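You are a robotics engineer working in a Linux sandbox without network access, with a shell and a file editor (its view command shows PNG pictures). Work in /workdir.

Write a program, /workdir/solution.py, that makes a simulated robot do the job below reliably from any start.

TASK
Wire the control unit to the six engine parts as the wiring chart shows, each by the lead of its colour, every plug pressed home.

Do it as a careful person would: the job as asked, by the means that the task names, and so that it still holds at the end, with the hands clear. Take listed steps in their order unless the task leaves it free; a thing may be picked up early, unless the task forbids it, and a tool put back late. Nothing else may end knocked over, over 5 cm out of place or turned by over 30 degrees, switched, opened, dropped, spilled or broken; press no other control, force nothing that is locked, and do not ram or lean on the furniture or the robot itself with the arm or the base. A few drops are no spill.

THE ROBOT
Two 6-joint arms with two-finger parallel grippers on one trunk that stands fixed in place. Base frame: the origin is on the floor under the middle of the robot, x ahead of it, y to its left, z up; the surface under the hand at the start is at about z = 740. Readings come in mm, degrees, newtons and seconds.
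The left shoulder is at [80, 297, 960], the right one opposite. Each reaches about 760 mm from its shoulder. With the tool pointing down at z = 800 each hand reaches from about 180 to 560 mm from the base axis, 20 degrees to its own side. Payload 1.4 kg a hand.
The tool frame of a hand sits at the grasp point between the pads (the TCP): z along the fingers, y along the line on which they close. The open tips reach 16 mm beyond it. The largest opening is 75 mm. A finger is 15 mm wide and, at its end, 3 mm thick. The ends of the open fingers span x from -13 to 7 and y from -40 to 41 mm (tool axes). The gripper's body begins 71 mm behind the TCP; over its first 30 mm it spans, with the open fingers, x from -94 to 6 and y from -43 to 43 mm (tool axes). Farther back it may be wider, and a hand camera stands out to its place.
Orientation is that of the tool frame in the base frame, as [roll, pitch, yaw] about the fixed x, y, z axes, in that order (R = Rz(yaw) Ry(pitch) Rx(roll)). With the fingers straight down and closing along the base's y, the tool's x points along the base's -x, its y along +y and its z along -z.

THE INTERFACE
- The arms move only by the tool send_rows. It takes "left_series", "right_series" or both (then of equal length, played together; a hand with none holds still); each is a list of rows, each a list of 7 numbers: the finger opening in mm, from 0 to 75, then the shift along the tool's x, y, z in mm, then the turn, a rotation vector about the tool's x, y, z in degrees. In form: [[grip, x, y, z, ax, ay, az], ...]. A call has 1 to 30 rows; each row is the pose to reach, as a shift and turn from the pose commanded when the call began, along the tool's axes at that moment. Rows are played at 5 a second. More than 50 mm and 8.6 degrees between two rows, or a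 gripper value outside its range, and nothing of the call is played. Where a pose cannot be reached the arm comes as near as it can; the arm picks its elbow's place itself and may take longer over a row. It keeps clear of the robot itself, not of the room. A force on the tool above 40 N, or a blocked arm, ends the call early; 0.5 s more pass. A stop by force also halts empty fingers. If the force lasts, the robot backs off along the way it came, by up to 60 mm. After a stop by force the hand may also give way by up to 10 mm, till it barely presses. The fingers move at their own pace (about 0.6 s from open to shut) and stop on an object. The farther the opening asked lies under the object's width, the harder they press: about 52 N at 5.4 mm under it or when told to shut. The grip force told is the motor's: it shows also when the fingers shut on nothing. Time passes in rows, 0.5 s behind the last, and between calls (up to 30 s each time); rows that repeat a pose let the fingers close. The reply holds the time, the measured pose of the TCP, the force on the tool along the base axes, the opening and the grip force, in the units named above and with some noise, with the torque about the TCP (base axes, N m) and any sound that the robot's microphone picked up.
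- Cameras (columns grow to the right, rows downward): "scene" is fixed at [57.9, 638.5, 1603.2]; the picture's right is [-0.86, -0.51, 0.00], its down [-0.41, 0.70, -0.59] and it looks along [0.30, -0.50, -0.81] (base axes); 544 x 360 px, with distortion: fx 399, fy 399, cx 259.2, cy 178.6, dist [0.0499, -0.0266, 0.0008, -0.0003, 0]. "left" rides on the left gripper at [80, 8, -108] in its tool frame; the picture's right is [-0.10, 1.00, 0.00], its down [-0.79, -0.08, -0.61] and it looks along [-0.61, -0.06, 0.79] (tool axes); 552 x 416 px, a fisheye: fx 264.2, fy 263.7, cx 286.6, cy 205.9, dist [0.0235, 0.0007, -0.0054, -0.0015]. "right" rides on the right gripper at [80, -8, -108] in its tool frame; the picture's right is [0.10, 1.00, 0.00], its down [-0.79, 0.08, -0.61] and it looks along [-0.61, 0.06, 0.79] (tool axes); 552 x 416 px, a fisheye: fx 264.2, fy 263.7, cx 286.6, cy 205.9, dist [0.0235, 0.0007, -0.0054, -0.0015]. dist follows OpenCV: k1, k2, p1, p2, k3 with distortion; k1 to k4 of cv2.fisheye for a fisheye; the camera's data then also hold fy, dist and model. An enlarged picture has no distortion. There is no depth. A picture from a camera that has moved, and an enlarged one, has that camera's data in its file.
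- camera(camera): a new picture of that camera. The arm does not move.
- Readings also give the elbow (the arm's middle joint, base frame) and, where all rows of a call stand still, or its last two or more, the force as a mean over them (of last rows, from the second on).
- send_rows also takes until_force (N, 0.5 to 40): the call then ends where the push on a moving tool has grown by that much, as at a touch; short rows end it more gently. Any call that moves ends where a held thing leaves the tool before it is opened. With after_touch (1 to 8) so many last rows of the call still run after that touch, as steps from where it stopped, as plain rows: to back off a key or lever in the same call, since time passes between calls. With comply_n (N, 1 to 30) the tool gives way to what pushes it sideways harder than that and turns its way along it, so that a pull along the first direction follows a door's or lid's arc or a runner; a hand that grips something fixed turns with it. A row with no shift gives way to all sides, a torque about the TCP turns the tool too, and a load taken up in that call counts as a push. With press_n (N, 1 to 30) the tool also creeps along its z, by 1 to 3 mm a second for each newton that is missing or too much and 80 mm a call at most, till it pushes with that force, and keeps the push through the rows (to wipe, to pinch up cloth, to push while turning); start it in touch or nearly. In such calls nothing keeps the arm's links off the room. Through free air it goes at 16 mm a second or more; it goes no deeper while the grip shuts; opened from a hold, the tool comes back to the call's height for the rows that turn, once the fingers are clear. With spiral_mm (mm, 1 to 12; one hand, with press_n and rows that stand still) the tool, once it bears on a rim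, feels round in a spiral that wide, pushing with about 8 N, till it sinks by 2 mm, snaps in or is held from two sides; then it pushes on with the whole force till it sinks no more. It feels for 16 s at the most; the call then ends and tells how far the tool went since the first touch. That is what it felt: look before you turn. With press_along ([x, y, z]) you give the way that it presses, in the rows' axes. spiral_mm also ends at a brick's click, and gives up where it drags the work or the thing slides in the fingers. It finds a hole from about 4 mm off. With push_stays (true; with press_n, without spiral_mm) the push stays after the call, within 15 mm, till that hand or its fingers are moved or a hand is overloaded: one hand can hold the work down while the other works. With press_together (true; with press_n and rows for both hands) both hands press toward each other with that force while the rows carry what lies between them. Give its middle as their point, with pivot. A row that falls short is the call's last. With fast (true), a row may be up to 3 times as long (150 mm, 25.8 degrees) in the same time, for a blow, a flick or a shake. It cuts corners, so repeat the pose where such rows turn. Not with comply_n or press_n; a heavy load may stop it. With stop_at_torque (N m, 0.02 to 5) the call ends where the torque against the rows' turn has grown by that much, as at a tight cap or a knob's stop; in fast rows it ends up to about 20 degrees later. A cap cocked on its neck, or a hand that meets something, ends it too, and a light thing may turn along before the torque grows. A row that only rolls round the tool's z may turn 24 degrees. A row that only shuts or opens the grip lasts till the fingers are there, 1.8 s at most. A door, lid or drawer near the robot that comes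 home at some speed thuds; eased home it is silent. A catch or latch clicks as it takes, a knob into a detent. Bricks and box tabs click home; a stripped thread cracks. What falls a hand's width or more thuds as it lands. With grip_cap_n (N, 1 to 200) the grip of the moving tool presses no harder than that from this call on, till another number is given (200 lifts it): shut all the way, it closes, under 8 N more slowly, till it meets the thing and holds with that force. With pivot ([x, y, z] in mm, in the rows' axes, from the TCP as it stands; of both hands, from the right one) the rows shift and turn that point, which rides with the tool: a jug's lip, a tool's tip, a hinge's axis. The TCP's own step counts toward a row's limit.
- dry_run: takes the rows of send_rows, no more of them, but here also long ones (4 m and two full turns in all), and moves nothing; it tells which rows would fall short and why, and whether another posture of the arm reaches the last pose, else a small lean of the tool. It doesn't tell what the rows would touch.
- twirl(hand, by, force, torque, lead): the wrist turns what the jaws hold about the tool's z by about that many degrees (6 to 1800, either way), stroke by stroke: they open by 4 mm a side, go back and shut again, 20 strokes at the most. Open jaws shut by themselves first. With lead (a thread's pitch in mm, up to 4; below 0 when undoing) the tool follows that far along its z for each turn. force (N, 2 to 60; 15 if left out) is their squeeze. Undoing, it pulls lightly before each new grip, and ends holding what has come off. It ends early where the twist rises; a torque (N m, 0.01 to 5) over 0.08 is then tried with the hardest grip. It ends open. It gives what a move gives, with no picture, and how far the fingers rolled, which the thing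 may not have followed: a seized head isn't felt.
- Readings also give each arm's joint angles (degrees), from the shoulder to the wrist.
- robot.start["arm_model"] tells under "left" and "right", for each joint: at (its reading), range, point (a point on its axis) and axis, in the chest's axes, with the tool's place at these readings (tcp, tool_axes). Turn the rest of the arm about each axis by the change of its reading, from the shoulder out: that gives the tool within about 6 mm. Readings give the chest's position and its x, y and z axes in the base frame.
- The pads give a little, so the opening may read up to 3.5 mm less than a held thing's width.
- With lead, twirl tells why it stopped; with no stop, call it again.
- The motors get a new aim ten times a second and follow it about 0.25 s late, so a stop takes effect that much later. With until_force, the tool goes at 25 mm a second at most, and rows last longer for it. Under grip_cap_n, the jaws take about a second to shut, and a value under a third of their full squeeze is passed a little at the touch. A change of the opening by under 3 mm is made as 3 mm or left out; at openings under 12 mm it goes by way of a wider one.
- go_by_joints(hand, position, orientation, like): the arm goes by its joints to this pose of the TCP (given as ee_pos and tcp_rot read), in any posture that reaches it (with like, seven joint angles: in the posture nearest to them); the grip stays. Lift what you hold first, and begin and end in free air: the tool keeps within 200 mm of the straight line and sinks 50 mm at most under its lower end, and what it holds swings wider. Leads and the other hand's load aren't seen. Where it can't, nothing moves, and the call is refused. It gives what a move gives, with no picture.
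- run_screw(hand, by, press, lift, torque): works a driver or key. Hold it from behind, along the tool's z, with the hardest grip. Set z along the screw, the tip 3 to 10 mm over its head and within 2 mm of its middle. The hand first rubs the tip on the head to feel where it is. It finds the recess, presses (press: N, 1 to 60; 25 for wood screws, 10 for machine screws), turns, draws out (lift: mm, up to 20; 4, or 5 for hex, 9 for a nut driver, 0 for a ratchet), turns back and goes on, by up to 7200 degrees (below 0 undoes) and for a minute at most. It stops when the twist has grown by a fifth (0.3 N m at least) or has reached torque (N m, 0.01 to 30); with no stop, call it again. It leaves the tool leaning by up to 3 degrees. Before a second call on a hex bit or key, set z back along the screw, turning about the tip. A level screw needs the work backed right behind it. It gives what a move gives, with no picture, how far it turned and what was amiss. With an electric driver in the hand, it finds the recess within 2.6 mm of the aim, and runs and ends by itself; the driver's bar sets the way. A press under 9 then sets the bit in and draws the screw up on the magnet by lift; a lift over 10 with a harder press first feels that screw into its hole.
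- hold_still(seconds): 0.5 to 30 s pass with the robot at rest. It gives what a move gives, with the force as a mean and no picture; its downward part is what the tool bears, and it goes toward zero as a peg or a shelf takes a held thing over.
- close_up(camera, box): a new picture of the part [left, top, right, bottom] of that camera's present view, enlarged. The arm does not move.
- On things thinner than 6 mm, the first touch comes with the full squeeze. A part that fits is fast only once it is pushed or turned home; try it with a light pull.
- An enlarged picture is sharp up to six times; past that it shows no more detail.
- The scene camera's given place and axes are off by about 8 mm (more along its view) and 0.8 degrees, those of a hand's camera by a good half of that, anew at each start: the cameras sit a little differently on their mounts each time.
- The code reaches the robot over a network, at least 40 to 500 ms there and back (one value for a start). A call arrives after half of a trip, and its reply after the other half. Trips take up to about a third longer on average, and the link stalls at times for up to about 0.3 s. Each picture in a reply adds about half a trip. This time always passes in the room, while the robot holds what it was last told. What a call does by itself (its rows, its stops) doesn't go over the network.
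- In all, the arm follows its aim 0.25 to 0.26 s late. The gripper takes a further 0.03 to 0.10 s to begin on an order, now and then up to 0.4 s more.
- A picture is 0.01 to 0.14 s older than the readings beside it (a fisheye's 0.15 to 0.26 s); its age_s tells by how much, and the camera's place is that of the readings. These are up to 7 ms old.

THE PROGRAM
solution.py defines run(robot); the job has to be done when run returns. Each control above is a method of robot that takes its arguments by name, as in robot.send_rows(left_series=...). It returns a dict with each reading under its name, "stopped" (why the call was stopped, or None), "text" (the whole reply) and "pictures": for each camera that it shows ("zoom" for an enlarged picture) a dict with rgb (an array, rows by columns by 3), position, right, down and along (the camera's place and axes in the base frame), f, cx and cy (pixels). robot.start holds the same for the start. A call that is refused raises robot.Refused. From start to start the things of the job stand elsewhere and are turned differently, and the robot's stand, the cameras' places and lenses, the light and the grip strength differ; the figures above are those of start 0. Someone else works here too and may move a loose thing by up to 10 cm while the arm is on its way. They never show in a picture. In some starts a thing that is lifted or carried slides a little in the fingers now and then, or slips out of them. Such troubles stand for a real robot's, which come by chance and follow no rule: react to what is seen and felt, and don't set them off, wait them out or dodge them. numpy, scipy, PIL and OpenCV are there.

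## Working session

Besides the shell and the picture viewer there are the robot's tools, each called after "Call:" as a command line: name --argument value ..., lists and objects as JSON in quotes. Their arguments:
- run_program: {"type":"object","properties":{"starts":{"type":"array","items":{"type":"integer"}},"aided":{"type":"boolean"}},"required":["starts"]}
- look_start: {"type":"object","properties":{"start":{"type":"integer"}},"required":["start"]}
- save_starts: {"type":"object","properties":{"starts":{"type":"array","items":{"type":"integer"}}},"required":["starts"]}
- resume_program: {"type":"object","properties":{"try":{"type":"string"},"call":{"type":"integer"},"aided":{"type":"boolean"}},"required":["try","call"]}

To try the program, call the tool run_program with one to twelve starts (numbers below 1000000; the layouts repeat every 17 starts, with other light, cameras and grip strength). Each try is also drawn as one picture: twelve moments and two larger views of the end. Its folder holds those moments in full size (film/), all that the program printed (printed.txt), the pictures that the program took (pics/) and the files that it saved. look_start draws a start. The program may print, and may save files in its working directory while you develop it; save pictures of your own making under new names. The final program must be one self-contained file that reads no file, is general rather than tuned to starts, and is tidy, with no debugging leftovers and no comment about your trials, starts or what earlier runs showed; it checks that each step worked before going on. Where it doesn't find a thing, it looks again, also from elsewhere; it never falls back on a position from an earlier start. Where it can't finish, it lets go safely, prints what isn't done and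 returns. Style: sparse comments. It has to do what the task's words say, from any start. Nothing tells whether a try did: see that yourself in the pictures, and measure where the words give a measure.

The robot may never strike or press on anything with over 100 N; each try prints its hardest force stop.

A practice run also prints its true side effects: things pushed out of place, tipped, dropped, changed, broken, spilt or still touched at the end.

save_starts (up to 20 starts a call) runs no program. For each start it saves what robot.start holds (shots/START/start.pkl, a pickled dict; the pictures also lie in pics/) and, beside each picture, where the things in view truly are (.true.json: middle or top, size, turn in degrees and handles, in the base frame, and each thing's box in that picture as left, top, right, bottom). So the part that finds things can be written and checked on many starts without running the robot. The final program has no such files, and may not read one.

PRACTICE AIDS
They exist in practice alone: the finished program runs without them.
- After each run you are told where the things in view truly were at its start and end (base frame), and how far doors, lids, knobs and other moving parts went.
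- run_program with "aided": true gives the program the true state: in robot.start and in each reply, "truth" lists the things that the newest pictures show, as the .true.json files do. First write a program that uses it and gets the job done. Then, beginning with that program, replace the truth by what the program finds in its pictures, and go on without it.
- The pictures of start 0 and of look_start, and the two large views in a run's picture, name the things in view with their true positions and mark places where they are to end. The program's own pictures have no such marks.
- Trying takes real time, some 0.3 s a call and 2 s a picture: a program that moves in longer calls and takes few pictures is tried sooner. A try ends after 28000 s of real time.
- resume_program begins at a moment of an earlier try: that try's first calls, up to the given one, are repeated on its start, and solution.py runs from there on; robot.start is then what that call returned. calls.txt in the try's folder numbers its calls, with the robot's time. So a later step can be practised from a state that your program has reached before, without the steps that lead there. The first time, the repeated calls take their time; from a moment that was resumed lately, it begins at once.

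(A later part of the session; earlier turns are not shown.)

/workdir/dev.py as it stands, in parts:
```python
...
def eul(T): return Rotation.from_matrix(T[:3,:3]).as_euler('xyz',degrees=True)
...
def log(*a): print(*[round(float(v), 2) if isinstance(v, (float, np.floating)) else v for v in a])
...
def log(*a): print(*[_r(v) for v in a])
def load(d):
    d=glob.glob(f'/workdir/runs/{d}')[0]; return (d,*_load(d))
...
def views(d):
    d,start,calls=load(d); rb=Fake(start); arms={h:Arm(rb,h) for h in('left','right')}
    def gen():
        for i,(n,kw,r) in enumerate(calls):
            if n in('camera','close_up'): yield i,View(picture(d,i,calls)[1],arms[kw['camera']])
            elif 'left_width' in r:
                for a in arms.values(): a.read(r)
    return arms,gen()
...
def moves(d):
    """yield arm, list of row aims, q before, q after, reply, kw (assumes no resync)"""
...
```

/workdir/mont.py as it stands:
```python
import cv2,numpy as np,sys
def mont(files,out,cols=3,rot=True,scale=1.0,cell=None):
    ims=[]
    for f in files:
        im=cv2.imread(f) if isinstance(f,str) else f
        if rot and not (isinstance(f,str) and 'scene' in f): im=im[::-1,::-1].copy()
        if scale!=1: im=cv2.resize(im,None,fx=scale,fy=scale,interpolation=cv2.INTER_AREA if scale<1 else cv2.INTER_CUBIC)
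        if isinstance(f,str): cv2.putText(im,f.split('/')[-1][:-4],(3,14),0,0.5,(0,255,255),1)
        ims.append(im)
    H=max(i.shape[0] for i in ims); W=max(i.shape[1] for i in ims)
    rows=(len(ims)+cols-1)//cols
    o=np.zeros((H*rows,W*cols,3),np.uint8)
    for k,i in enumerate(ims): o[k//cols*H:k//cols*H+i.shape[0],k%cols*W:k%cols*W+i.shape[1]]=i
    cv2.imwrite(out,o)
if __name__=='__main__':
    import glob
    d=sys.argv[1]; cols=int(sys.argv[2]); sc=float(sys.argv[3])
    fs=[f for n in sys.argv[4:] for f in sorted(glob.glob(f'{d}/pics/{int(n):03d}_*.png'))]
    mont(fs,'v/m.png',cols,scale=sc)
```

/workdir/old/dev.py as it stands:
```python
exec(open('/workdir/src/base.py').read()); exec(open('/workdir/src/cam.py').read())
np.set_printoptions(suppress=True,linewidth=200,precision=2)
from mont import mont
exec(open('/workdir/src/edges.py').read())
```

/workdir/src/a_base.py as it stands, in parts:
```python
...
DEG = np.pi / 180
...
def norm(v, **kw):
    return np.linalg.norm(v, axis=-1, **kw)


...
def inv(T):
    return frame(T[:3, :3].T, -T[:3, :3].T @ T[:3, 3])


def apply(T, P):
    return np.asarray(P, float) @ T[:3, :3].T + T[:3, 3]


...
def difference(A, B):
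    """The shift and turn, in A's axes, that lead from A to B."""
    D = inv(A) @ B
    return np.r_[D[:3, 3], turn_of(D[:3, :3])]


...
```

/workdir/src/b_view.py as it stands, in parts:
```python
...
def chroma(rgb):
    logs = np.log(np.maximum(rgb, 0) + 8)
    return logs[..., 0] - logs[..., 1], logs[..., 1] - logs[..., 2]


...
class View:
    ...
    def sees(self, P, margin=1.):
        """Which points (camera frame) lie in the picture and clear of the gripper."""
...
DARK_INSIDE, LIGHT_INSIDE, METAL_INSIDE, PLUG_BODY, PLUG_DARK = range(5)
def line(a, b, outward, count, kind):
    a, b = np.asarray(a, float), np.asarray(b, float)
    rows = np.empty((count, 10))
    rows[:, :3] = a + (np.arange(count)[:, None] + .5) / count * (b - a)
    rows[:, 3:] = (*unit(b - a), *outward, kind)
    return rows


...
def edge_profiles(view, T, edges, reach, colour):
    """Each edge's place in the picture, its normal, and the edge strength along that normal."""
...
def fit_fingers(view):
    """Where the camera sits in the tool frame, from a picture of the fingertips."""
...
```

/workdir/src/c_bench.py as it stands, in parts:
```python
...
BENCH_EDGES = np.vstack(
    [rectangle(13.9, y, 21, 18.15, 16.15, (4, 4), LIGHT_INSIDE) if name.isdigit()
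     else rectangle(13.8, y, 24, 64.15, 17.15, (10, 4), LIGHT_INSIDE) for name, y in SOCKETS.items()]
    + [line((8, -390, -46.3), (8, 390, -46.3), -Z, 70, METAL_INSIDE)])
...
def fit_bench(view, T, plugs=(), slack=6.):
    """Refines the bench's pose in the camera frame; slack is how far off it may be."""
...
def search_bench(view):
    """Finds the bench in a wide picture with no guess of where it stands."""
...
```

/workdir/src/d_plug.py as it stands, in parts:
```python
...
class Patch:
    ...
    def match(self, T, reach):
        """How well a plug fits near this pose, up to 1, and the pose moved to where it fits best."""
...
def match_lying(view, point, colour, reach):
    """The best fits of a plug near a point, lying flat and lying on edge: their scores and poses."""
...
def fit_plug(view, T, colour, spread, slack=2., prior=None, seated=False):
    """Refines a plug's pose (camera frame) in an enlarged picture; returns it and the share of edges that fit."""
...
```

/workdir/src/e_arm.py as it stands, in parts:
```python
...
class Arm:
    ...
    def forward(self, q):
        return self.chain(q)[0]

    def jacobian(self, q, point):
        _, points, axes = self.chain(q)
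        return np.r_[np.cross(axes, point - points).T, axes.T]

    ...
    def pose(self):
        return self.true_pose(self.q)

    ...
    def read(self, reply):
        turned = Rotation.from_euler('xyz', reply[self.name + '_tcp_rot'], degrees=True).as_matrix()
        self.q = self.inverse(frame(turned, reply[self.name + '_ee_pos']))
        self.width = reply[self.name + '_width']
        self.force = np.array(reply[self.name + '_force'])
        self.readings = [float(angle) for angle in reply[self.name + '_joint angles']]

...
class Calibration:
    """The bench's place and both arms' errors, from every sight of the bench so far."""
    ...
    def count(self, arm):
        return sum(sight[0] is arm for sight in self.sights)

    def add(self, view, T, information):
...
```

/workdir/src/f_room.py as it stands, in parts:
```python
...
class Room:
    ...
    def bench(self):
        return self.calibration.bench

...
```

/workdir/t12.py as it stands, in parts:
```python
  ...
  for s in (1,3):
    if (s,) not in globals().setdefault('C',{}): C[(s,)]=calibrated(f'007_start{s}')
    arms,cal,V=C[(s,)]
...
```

View /workdir/v/m.png

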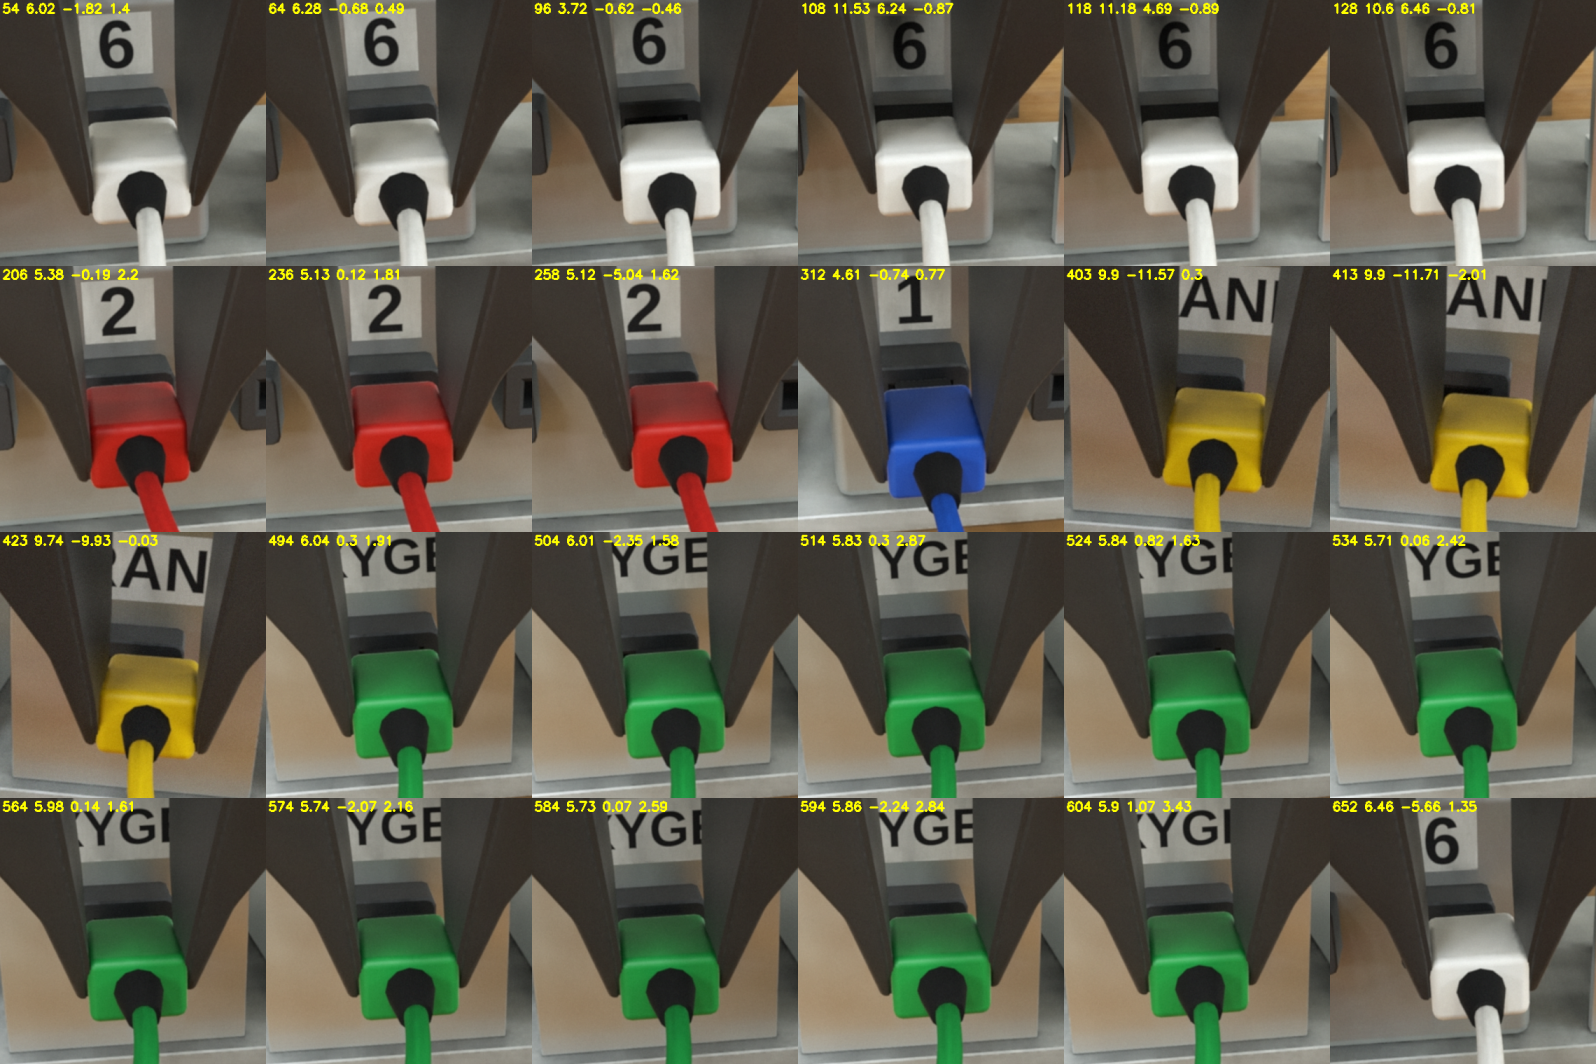

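```bash
cd /workdir; cat > t16.py <<'E'
from dev import *
W,Hh=600,130
im=np.full((6*Hh,2*W,3),255,np.uint8)
N=len(load(sys.argv[1])[2])
for j in range(6):
    for v in (-2,-1,0,1,2): im[int(j*Hh+Hh/2-v*26),:]=(120,120,120) if v==0 else (220,220,220)
    im[j*Hh]=0
im[:,W]=0
for i,a,aims,q0,q1,r,kw in moves(sys.argv[1]):
    if r['stopped'] or len(aims)<3: continue
    lag=(aims[-1]-q1)/DEG
    if np.abs(lag).max()>3: continue
    A=np.array(aims)
    for j in range(6):
        d=np.diff(A[:,j]); nz=np.nonzero(np.abs(d)>1e-5)[0]
        if not len(nz): continue
        s=np.sign(d[nz[-1]]); k=len(d)
        while k>0 and d[k-1]*s>=-1e-5: k-=1
        run=(A[-1,j]-A[k,j])/DEG
        if abs(run)>1.6: cv2.circle(im,(int(i/N*W+W*(a.side<0)),int(j*Hh+Hh/2-lag[j]*26)),2,(0,0,255) if s>0 else (255,0,0),-1 if abs(d[nz[-1]])<1.3*DEG else 1)
cv2.imwrite('v/lag.png',im)
E
python3 t16.py 016_start0 && echo ok
```

```text
ok
```

View /workdir/v/lag.png

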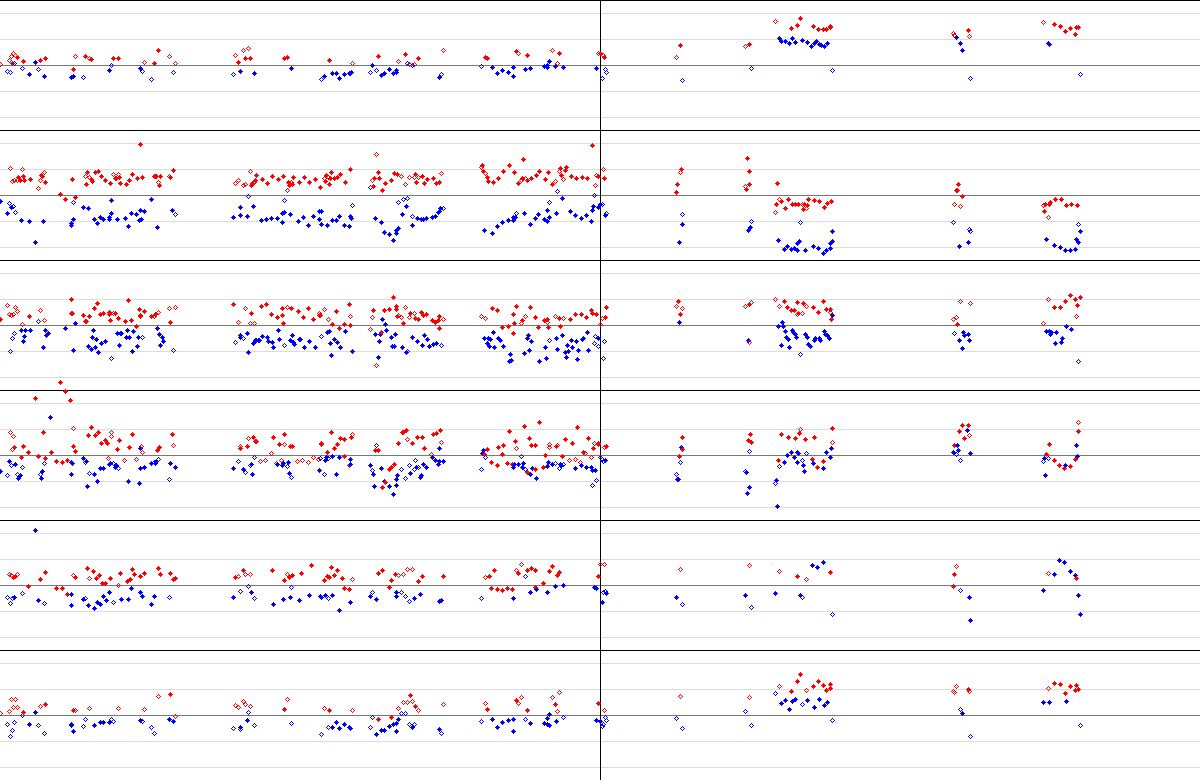

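```bash
cd /workdir; cat > t17.py <<'E'
from dev import *
import re
d,s,c=load('016_start0')
B={}
for l in open(d+'/out.txt'):
    m=re.match(r'\[(\d+)\] bench (\S+) \[(.*)\]',l)
    if m: B[int(m.group(1))]=(float(m.group(2)),np.array(m.group(3).split(),float))
rows=[]
for i,a,aims,q0,q1,r,kw in moves('016_start0'):
    n=i+1
    if n-1 in B and n+1 in B and B[n-1][0]>.65 and B[n+1][0]>.65 and a.side>0 and np.abs(aims[-1]-q1).max()<2*DEG and np.abs(aims[0]-q0).max()<2*DEG:
        l0,l1=(aims[0]-q0)/DEG,(aims[-1]-q1)/DEG
        J=a.jacobian(q1,a.forward(q1)[:3,3]+(35,0,-8))[:3]*DEG
        print(n,'dq',((q1-q0)/DEG)[[0,4,5]],'lag',l0[[0,4,5]],l1[[0,4,5]],'shift',B[n+1][1][:3],'Jy',J[1,[0,4,5]])
E
python3 t17.py | head -48
```

```text
46 dq [1.7  0.49 1.9 ] lag [-0.14 -0.33 -0.02] [0.12 0.37 0.11] shift [ 0.97  2.55 -0.5 ] Jy [ 7.1  -2.73  0.31]
48 dq [1.25 0.86 0.93] lag [0.12 0.37 0.11] [0.19 0.2  0.28] shift [0.7  0.23 0.42] Jy [ 7.31 -2.76  0.3 ]
50 dq [0.68 0.09 0.57] lag [0.19 0.2  0.28] [0.19 0.19 0.33] shift [-0.04 -0.17 -0.2 ] Jy [ 7.47 -2.78  0.3 ]
58 dq [ 0.25 -0.17  0.29] lag [-0.37 -0.31 -0.35] [ 0.13 -0.22  0.57] shift [ 1.09  2.25 -0.87] Jy [ 7.34 -2.76  0.31]
60 dq [0.71 0.49 0.99] lag [ 0.13 -0.22  0.57] [0.23 0.37 0.26] shift [0.27 0.07 0.01] Jy [ 7.46 -2.78  0.31]
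88 dq [1.36 0.54 1.09] lag [-0.43 -0.72 -0.71] [0.25 0.46 0.42] shift [ 1.24  2.49 -0.31] Jy [ 7.31 -2.77  0.32]
90 dq [1.4  0.97 1.5 ] lag [0.25 0.46 0.42] [0.23 0.24 0.32] shift [ 0.12 -0.02  0.09] Jy [ 7.54 -2.81  0.32]
92 dq [0.59 0.29 0.6 ] lag [0.23 0.24 0.32] [0.28 0.32 0.34] shift [-0.06  0.33  0.04] Jy [ 7.69 -2.83  0.32]
174 dq [1.62 1.67 1.58] lag [0.24 0.24 0.25] [ 0.23 -0.18  0.26] shift [ 0.08  0.36 -0.13] Jy [ 6.99 -3.2   0.29]
176 dq [ 0.74 -1.44  0.62] lag [ 0.23 -0.18  0.26] [ 0.19 -0.31  0.44] shift [ 0.18  0.22 -0.21] Jy [ 7.24 -3.21  0.3 ]
178 dq [0.21 2.01 0.6 ] lag [ 0.19 -0.31  0.44] [0.48 0.5  0.69] shift [-0.1 -0.5  0.1] Jy [ 7.46 -3.22  0.3 ]
180 dq [-0.65 -1.23 -1.03] lag [0.48 0.5  0.69] [-0.41 -0.92 -0.4 ] shift [-0.03 -2.28  0.78] Jy [ 7.14 -3.21  0.3 ]
182 dq [-0.3  -0.78  0.33] lag [-0.41 -0.92 -0.4 ] [-0.15 -0.52  0.27] shift [-0.47  0.91 -0.52] Jy [ 7.24 -3.21  0.3 ]
184 dq [0.64 1.47 0.32] lag [-0.15 -0.52  0.27] [0.34 0.25 0.16] shift [ 0.41  1.8  -0.32] Jy [ 7.33 -3.2   0.29]
186 dq [-0.57 -1.4  -0.92] lag [0.34 0.25 0.16] [-0.26 -0.66 -0.29] shift [ 0.14 -2.28  0.99] Jy [ 7.14 -3.21  0.3 ]
188 dq [ 0.36 -0.09  0.53] lag [-0.26 -0.66 -0.29] [ 0.23 -0.58  0.3 ] shift [ 0.17  2.36 -0.9 ] Jy [ 7.26 -3.21  0.3 ]
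190 dq [0.55 1.36 0.16] lag [ 0.23 -0.58  0.3 ] [0.27 0.35 0.59] shift [-0.29 -0.23  0.05] Jy [ 7.35 -3.21  0.29]
192 dq [-0.93 -1.41 -0.87] lag [0.27 0.35 0.59] [-0.35 -0.73 -0.28] shift [-0.12 -2.09  0.5 ] Jy [ 7.13 -3.21  0.3 ]
194 dq [ 0.38 -0.31  0.5 ] lag [-0.35 -0.73 -0.28] [ 0.16 -0.45  0.33] shift [ 0.23  2.43 -0.47] Jy [ 7.28 -3.21  0.3 ]
196 dq [0.56 1.92 0.37] lag [ 0.16 -0.45  0.33] [0.22 0.05 0.52] shift [-0.   -0.22  0.11] Jy [ 7.46 -3.22  0.3 ]
198 dq [-1.1  -1.89 -0.91] lag [0.22 0.05 0.52] [-0.08 -0.44 -0.29] shift [ 0.26 -2.71  0.33] Jy [ 7.14 -3.21  0.3 ]
200 dq [0.45 1.57 0.39] lag [-0.08 -0.44 -0.29] [0.2  0.05 0.38] shift [-0.18  2.54 -0.52] Jy [ 7.27 -3.21  0.3 ]
202 dq [ 0.66 -1.09  0.44] lag [0.2  0.05 0.38] [ 0.21 -0.58  0.41] shift [-0.02  0.58 -0.02] Jy [ 7.49 -3.23  0.31]
228 dq [ 1.46 -0.57  1.2 ] lag [ 0.24 -0.    0.25] [ 0.29 -0.3   0.42] shift [ 0.43  0.76 -0.25] Jy [ 7.08 -3.22  0.3 ]
230 dq [0.87 1.84 0.66] lag [ 0.29 -0.3   0.42] [0.22 0.45 0.37] shift [-0.12 -0.17 -0.03] Jy [ 7.3  -3.22  0.3 ]
232 dq [ 0.41 -0.81  0.35] lag [0.22 0.45 0.37] [ 0.09 -0.57  0.36] shift [ 0.34  0.37 -0.09] Jy [ 7.45 -3.23  0.3 ]
242 dq [0.28 1.48 0.47] lag [ 0.28 -0.33  0.5 ] [0.09 0.15 0.12] shift [ 0.14 -0.35  0.33] Jy [ 7.43 -3.22  0.3 ]
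244 dq [-0.89 -1.54 -0.97] lag [0.09 0.15 0.12] [-0.35 -0.56 -0.38] shift [-0.14 -2.25  0.32] Jy [ 7.22 -3.22  0.3 ]
246 dq [-0.08 -0.07  0.24] lag [-0.35 -0.56 -0.38] [-0.21 -0.44  0.39] shift [-0.64 -0.05 -0.7 ] Jy [ 7.33 -3.22  0.3 ]
248 dq [0.43 1.26 0.18] lag [-0.21 -0.44  0.39] [0.17 0.22 0.34] shift [ 0.49  2.12 -0.04] Jy [ 7.45 -3.22  0.3 ]
250 dq [-0.69 -1.59 -0.94] lag [0.17 0.22 0.34] [-0.03 -0.15  0.02] shift [-0.26 -2.17  0.67] Jy [ 7.18 -3.22  0.31]
252 dq [0.36 1.11 0.54] lag [-0.03 -0.15  0.02] [0.26 0.59 0.5 ] shift [ 0.36  2.2  -0.39] Jy [ 7.31 -3.22  0.3 ]
254 dq [ 0.63 -0.54  0.57] lag [0.26 0.59 0.5 ] [ 0.26 -0.32  0.45] shift [ 0.11  0.62 -0.21] Jy [ 7.45 -3.22  0.3 ]
262 dq [-0.17 -0.14  0.17] lag [-0.22 -0.46 -0.15] [-0.12 -0.43  0.57] shift [-0.22 -0.09 -0.61] Jy [ 7.31 -3.22  0.3 ]
264 dq [ 0.4  -0.06  0.5 ] lag [-0.12 -0.43  0.57] [ 0.33 -0.25  0.27] shift [0.79 2.73 0.13] Jy [ 7.44 -3.22  0.3 ]
304 dq [ 1.34 -0.31  1.35] lag [0.55 0.65 0.71] [ 0.18 -0.21  0.34] shift [ 0.06  0.04 -0.29] Jy [ 7.12 -3.22  0.25]
306 dq [0.24 1.61 0.15] lag [ 0.18 -0.21  0.34] [0.37 0.42 0.48] shift [0.09 0.01 0.2 ] Jy [ 7.31 -3.22  0.25]
308 dq [ 0.35 -0.79  0.33] lag [0.37 0.42 0.48] [ 0.28 -0.3   0.3 ] shift [ 0.08  0.1  -0.02] Jy [ 7.48 -3.22  0.25]
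486 dq [-0.21 -0.23 -0.46] lag [-0.34 -0.53 -0.41] [-0.25 -0.34 -0.39] shift [ 0.06 -0.27 -0.14] Jy [ 7.13 -3.3   0.29]
626 dq [1.72 1.11 1.56] lag [ 0.08 -0.5  -0.48] [0.19 0.27 0.19] shift [ 0.47  0.2  -0.04] Jy [ 7.19 -2.75  0.3 ]
628 dq [ 1.11 -0.46  0.92] lag [0.19 0.27 0.19] [ 0.06 -0.66  0.17] shift [-0.96  0.12 -0.42] Jy [ 7.41 -2.79  0.31]
630 dq [0.5  1.34 0.39] lag [ 0.06 -0.66  0.17] [0.37 0.66 0.2 ] shift [0.21 0.05 0.11] Jy [ 7.52 -2.79  0.3 ]
632 dq [-1.14 -1.35 -1.23] lag [0.37 0.66 0.2 ] [-0.32 -0.39 -0.47] shift [-0.98 -2.55  1.29] Jy [ 7.24 -2.75  0.3 ]
634 dq [0.47 1.65 0.29] lag [-0.32 -0.39 -0.47] [0.24 0.38 0.33] shift [-0.06  2.59 -0.93] Jy [ 7.37 -2.75  0.29]
636 dq [ 0.86 -0.22  1.09] lag [0.24 0.38 0.33] [ 0.14 -0.42  0.1 ] shift [ 1.17 -0.04  0.07] Jy [ 7.46 -2.78  0.29]
638 dq [-1.26 -0.8  -1.3 ] lag [ 0.14 -0.42  0.1 ] [-0.33 -0.51 -0.3 ] shift [-0.97 -2.57  0.41] Jy [ 7.24 -2.75  0.3 ]
640 dq [0.32 0.84 0.26] lag [-0.33 -0.51 -0.3 ] [0.31 0.57 0.44] shift [ 0.17  2.49 -0.7 ] Jy [ 7.37 -2.75  0.29]
642 dq [1.01 1.   0.91] lag [0.31 0.57 0.44] [ 0.07 -0.03  0.34] shift [0.07 0.31 0.58] Jy [ 7.46 -2.78  0.29]Exception ignored on flushing sys.stdout:
BrokenPipeError: [Errno 32] Broken pipe
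```

```bash
cd /workdir; cat > t18.py <<'E'
from dev import *
import dev
full=BENCH_EDGES.copy(); dev.BENCH_EDGES=full[full[:,9]!=METAL_INSIDE]
arms,gen=views('016_start0'); cal=Calibration(list(arms.values()))
import re
L=open('runs/016_start0/out.txt').read()
sights={int(m) for m in re.findall(r'\[(\d+)\] sight',L)}|{4,17}
insp={int(a):(b,np.array(c.split(),float),float(h.split()[2])) for a,b,c,h in re.findall(r'\[(\d+)\] inspect (\w+) \(\(0\.[5-9]\d* (?:0\.9\d*|1\.0)\).*?\) \[(.*?)\] \[(.*?)\]',L)}
wide=[];zs=[]
for i,v in gen:
    n=i+1
    if n>680: break
    if n in (5,18):
        cal.fingers[v.arm]=fit_fingers(v)[0]
    elif n in sights and v.k is not None:
        if not cal.count(v.arm): T,I,s=search_bench(v)
        else:
            T=fit_bench(v,inv(v.pose)@cal.bench,(),15)[0]; T,I,s=fit_bench(v,T,(),4)
        if s>.45:
            if cal.bench is not None and n<250: print(n,v.arm.name,round(s,2),difference(cal.bench,v.pose@T)/(1,1,1,DEG,DEG,DEG))
            cal.add(v,T,I); wide.append((v,T))
    elif n in insp: zs.append((v,insp[n]))
print(cal.bench[:3,3])
# base edge: best z for several x
for v,T in wide[:14]:
    Tc=inv(v.pose)@cal.bench
    out=[]
    for TT in (T,):
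      for x in (8,):
        sc=[]
        Zs=np.arange(-56,-36,.25)
        for z in Zs:
            e=line((x,-390,z),(x,390,z),-Z,140,METAL_INSIDE); P=apply(TT,e[:,:3]); k=v.sees(P,2)&(norm(P)<330)
            sc.append(edge_profiles(v,TT,e[k],1,None)[3][:,2].mean() if k.sum()>5 else 0)
        out.append(Zs[np.argmax(sc)])
    eye=inv(T)[:3,3]; print('elev',round(np.degrees(np.arctan2(eye[2]+46,8-eye[0])),1),'slope',round((eye[2]+46)/(8-eye[0]),2),out)
for v,(col,p,h) in zs[:30]:
    c=v.pose; s,T=match_lying(v,p,col,8)[0]; f,sh=fit_plug(v,inv(c)@T,col,[6,6,6,.05,.05,.1]); W=c@f
    print(v.arm.name,col,round(sh,2),W[:3,3],eul(W),round(norm(f[:3,3])))
E
python3 t18.py
```

```text
7 right 0.72 [ 0.74 -2.58 -0.61  0.3   0.18  0.38]
9 right 0.74 [1.15 4.3  2.6  0.47 0.34 0.28]
11 right 0.85 [-2.21  0.69 -0.67 -0.36  1.21 -0.17]
13 right 0.66 [ 0.21 -0.61  0.47 -0.04 -1.03 -0.24]
17 left 0.73 [ 0.96 -3.21 -4.19  1.69  1.11 -0.78]
20 left 0.78 [ 0.82 -0.12  1.51 -0.45 -1.34 -0.2 ]
22 left 0.78 [-0.84 -0.66 -0.23  0.08  1.04 -0.07]
24 left 0.72 [ 0.16 -0.18  0.79 -0.39  0.19 -0.67]
26 left 0.7 [-1.09  1.64  0.31  0.03 -1.07  0.16]
44 left 0.86 [-1.28 -1.99  0.79  0.02  1.83  0.06]
86 left 0.85 [-0.49 -1.32  0.6   0.01  1.54  0.01]
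172 left 0.75 [ 0.7   1.34  0.13 -0.06  2.16 -0.15]
226 left 0.8 [ 0.11  0.66  0.24 -0.04  1.96 -0.12]
[486.21 143.58 786.  ]
elev 39.6 slope 0.83 [np.float64(-56.0)]
elev 34.9 slope 0.7 [np.float64(-56.0)]
elev 39.9 slope 0.84 [np.float64(-48.0)]
elev 39.2 slope 0.82 [np.float64(-47.5)]
elev 55.8 slope 1.47 [np.float64(-56.0)]
elev 41.0 slope 0.87 [np.float64(-56.0)]
elev 36.4 slope 0.74 [np.float64(-56.0)]
elev 39.8 slope 0.83 [np.float64(-47.75)]
elev 41.4 slope 0.88 [np.float64(-48.75)]
elev 57.0 slope 1.54 [np.float64(-56.0)]
elev 26.7 slope 0.5 [np.float64(-47.25)]
elev 26.7 slope 0.5 [np.float64(-47.25)]
elev 25.4 slope 0.48 [np.float64(-47.5)]
elev 27.0 slope 0.51 [np.float64(-47.5)]
left white 0.99 [428.78 315.26 745.03] [ -1.34   0.2  -75.13] 429
left white 0.99 [384.14 303.41 745.82] [ -0.23   0.12 -75.08] 402
left white 0.91 [384.14 303.25 746.54] [ -0.26  -0.54 -75.09] 166
left white 0.98 [438.35 291.37 745.26] [ 0.94 -0.15 47.65] 437
right red 0.88 [365.13 165.13 745.38] [  0.3   -1.12 115.33] 156
left red 0.94 [418.76 196.5  743.94] [ 0.48 -0.4  55.59] 157
left blue 0.91 [354.16  18.48 744.58] [  0.27  -0.22 106.77] 387
left blue 0.94 [335.38  -9.44 748.4 ] [-0.12  0.14 87.66] 374
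left blue 0.96 [391.21 136.3  743.06] [ 0.94 -0.11 78.42] 410
left blue 0.96 [283.82  33.3  747.23] [  1.08  -0.21 135.49] 373
left blue 0.91 [387.73 137.41 746.55] [ 0.97  0.33 78.55] 171
left blue 0.9 [387.57 135.77 746.07] [ 0.82  0.35 78.22] 153
left blue 0.92 [252.51  36.46 736.58] [  0.53  -0.5  165.54] 335
left yellow 0.99 [305.66 -21.92 745.92] [-0.39 -1.25 95.24] 365
left yellow 0.93 [261.04 -22.43 747.79] [-0.95  0.34 90.24] 346
right yellow 0.92 [367.27 -25.84 746.39] [ 0.7  -0.66 52.99] 393
right yellow 0.93 [259.58 -17.06 749.03] [-0.98  0.66 90.94] 343
left green 0.94 [242.68 332.43 744.11] [  0.93  -0.18 -78.82] 343
left white 0.96 [432.43 279.35 747.13] [ 0.74  0.3  28.19] 446
right white 0.99 [386.27  43.56 746.53] [ -0.61  -0.18 -21.36] 386
```

```bash
cd /workdir; d=runs/016_start0; grep -B1 "no longer" $d/out.txt | grep inspect | cut -c1-130; python3 - <<'E'
from dev import *
d,s,c=load('016_start0')
import re
ids=[int(x) for x in re.findall(r'\[(\d+)\] TROUBLE the \w+ plug is no longer',open(d+'/out.txt').read())][:8]+[78,80,279,166]
f=[]
for i in ids:
    while c[i-1][0]!='close_up': i-=1
    f.append(c[i-1][2]['pictures']['zoom']['file'])
mont(f,'v/a.png',4,scale=.6)
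E
```

```text
[326] inspect blue ((0.32 0.39) (0.19 0.31)) [414.37 244.97 745.94] [-0.04  0.07 43.88]
[454] inspect orange ((0.14 0.65) (-0.03 0.2)) [307.96 118.22 745.85] [  0.06  -0.62 -99.81]
[468] inspect orange ((-0.11 0.63) (-0.22 0.24)) [307.6  116.67 744.67] [  0.02  -1.07 -99.38]
[762] inspect red ((0.17 0.52) (-0.07 0.29)) [414.84 169.93 744.66] [ 0.08  0.34 58.49]
[770] inspect red ((0.22 0.64) (-0.02 0.19)) [396.13 194.88 745.76] [-0.02  1.14 37.64]
[780] inspect blue ((0.36 0.39) (0.1 0.24)) [399.67 237.   747.24] [-0.03  0.1  70.47]
[1054] inspect orange ((0.23 0.36) (0.02 0.22)) [370.16  87.41 749.93] [  0.04  -0.13 -14.75]
[1133] inspect green ((0.47 0.32) (0.43 0.23)) [384.19 319.25 750.82] [ 0.02  0.13 -1.93]
```

View /workdir/v/a.png

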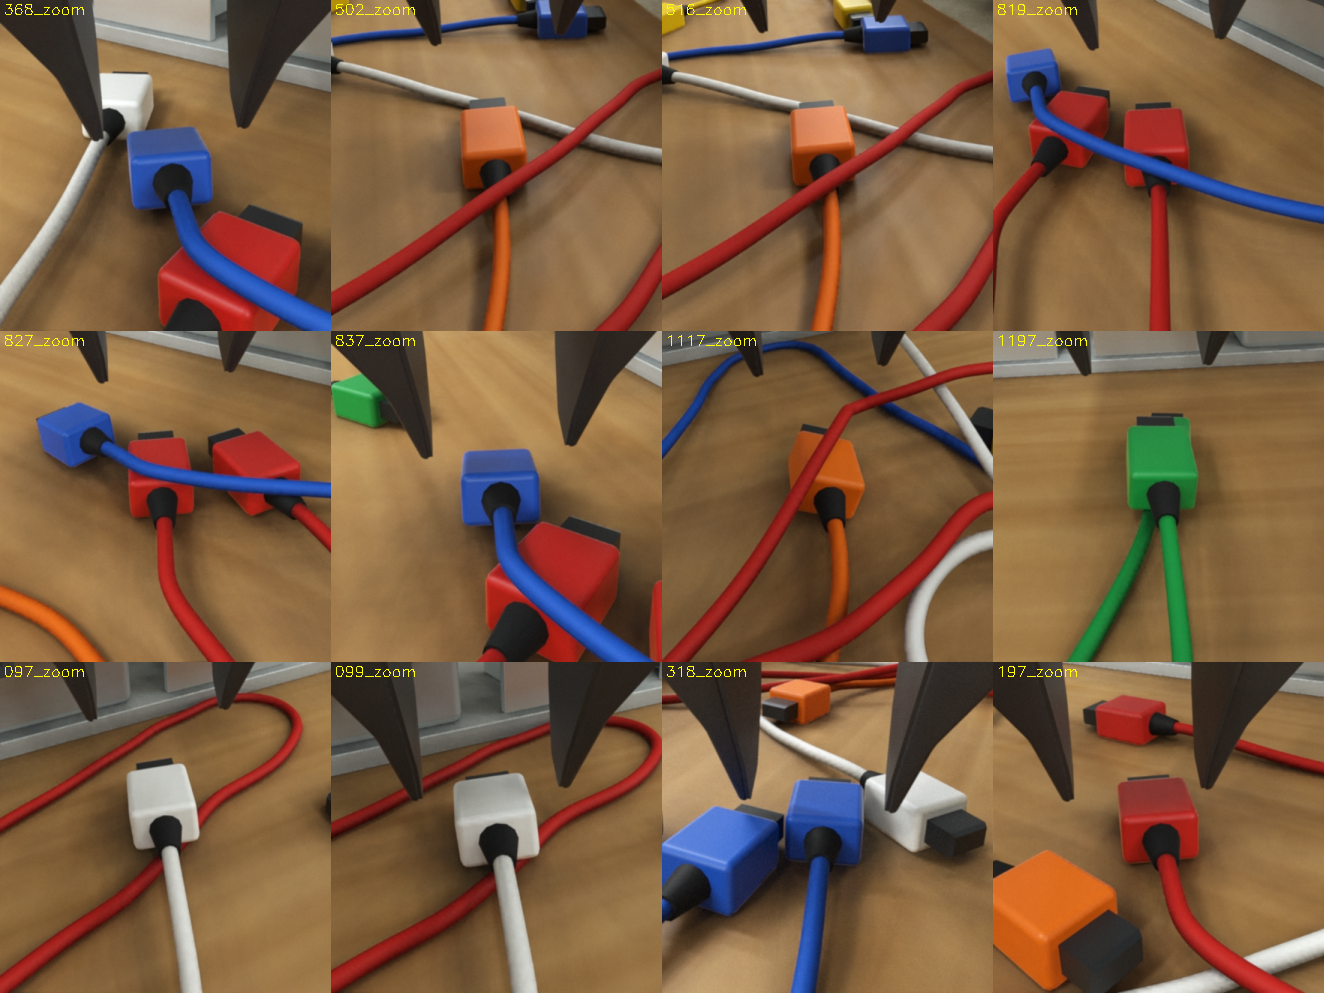

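```bash
cd /workdir; cat > t19.py <<'E'
from dev import *
def hist(vs):
    S=np.zeros((300,300,3)); N=np.zeros((300,300))
    for v in vs:
        rgb=cv2.GaussianBlur(v.rgb,(0,0),1.2); g=np.abs(cv2.Laplacian(cv2.GaussianBlur(np.log(rgb+20),(0,0),2),cv2.CV_32F)).max(2)
        k=(g<.006)&(rgb.max(2)>45); p=rgb[k][::3]; a,b=chroma(p)
        i=((2.4-b)*75).astype(int).clip(0,299); j=((a+1.6)*75).astype(int).clip(0,299)
        np.add.at(S,(i,j),p); np.add.at(N,(i,j),1)
    c=S/np.maximum(N,1)[...,None]; c=c/np.maximum(c.max(2,keepdims=True),1)*255*np.clip(np.log(N+1)/6,0,1)[...,None]
    im=cv2.resize(c[...,::-1].astype(np.uint8),None,fx=2.5,fy=2.5,interpolation=0)
    for t in np.arange(-1.5,2.4,.5):
        im[int((2.4-t)*187.5),::6]=160; im[::6,int((t+1.6)*187.5)]=160
        cv2.putText(im,str(t),(int((t+1.6)*187.5),745),0,.4,(255,255,255)); cv2.putText(im,str(t),(0,int((2.4-t)*187.5)),0,.4,(255,255,255))
    return im
import re
L=open('runs/016_start0/out.txt').read(); ids={int(a) for a in re.findall(r'\[(\d+)\] inspect',L)}
arms,gen=views('016_start0')
A=hist(v for i,v in gen if i+1 in ids)
def many():
    for s in (1,2,3,5,8,11):
        arms,gen=views(f'007_start{s}')
        for i,v in gen: yield v
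cv2.imwrite('v/a.png',np.hstack([A,hist(many())]))
E
python3 t19.py && echo ok
```

```text
ok
```

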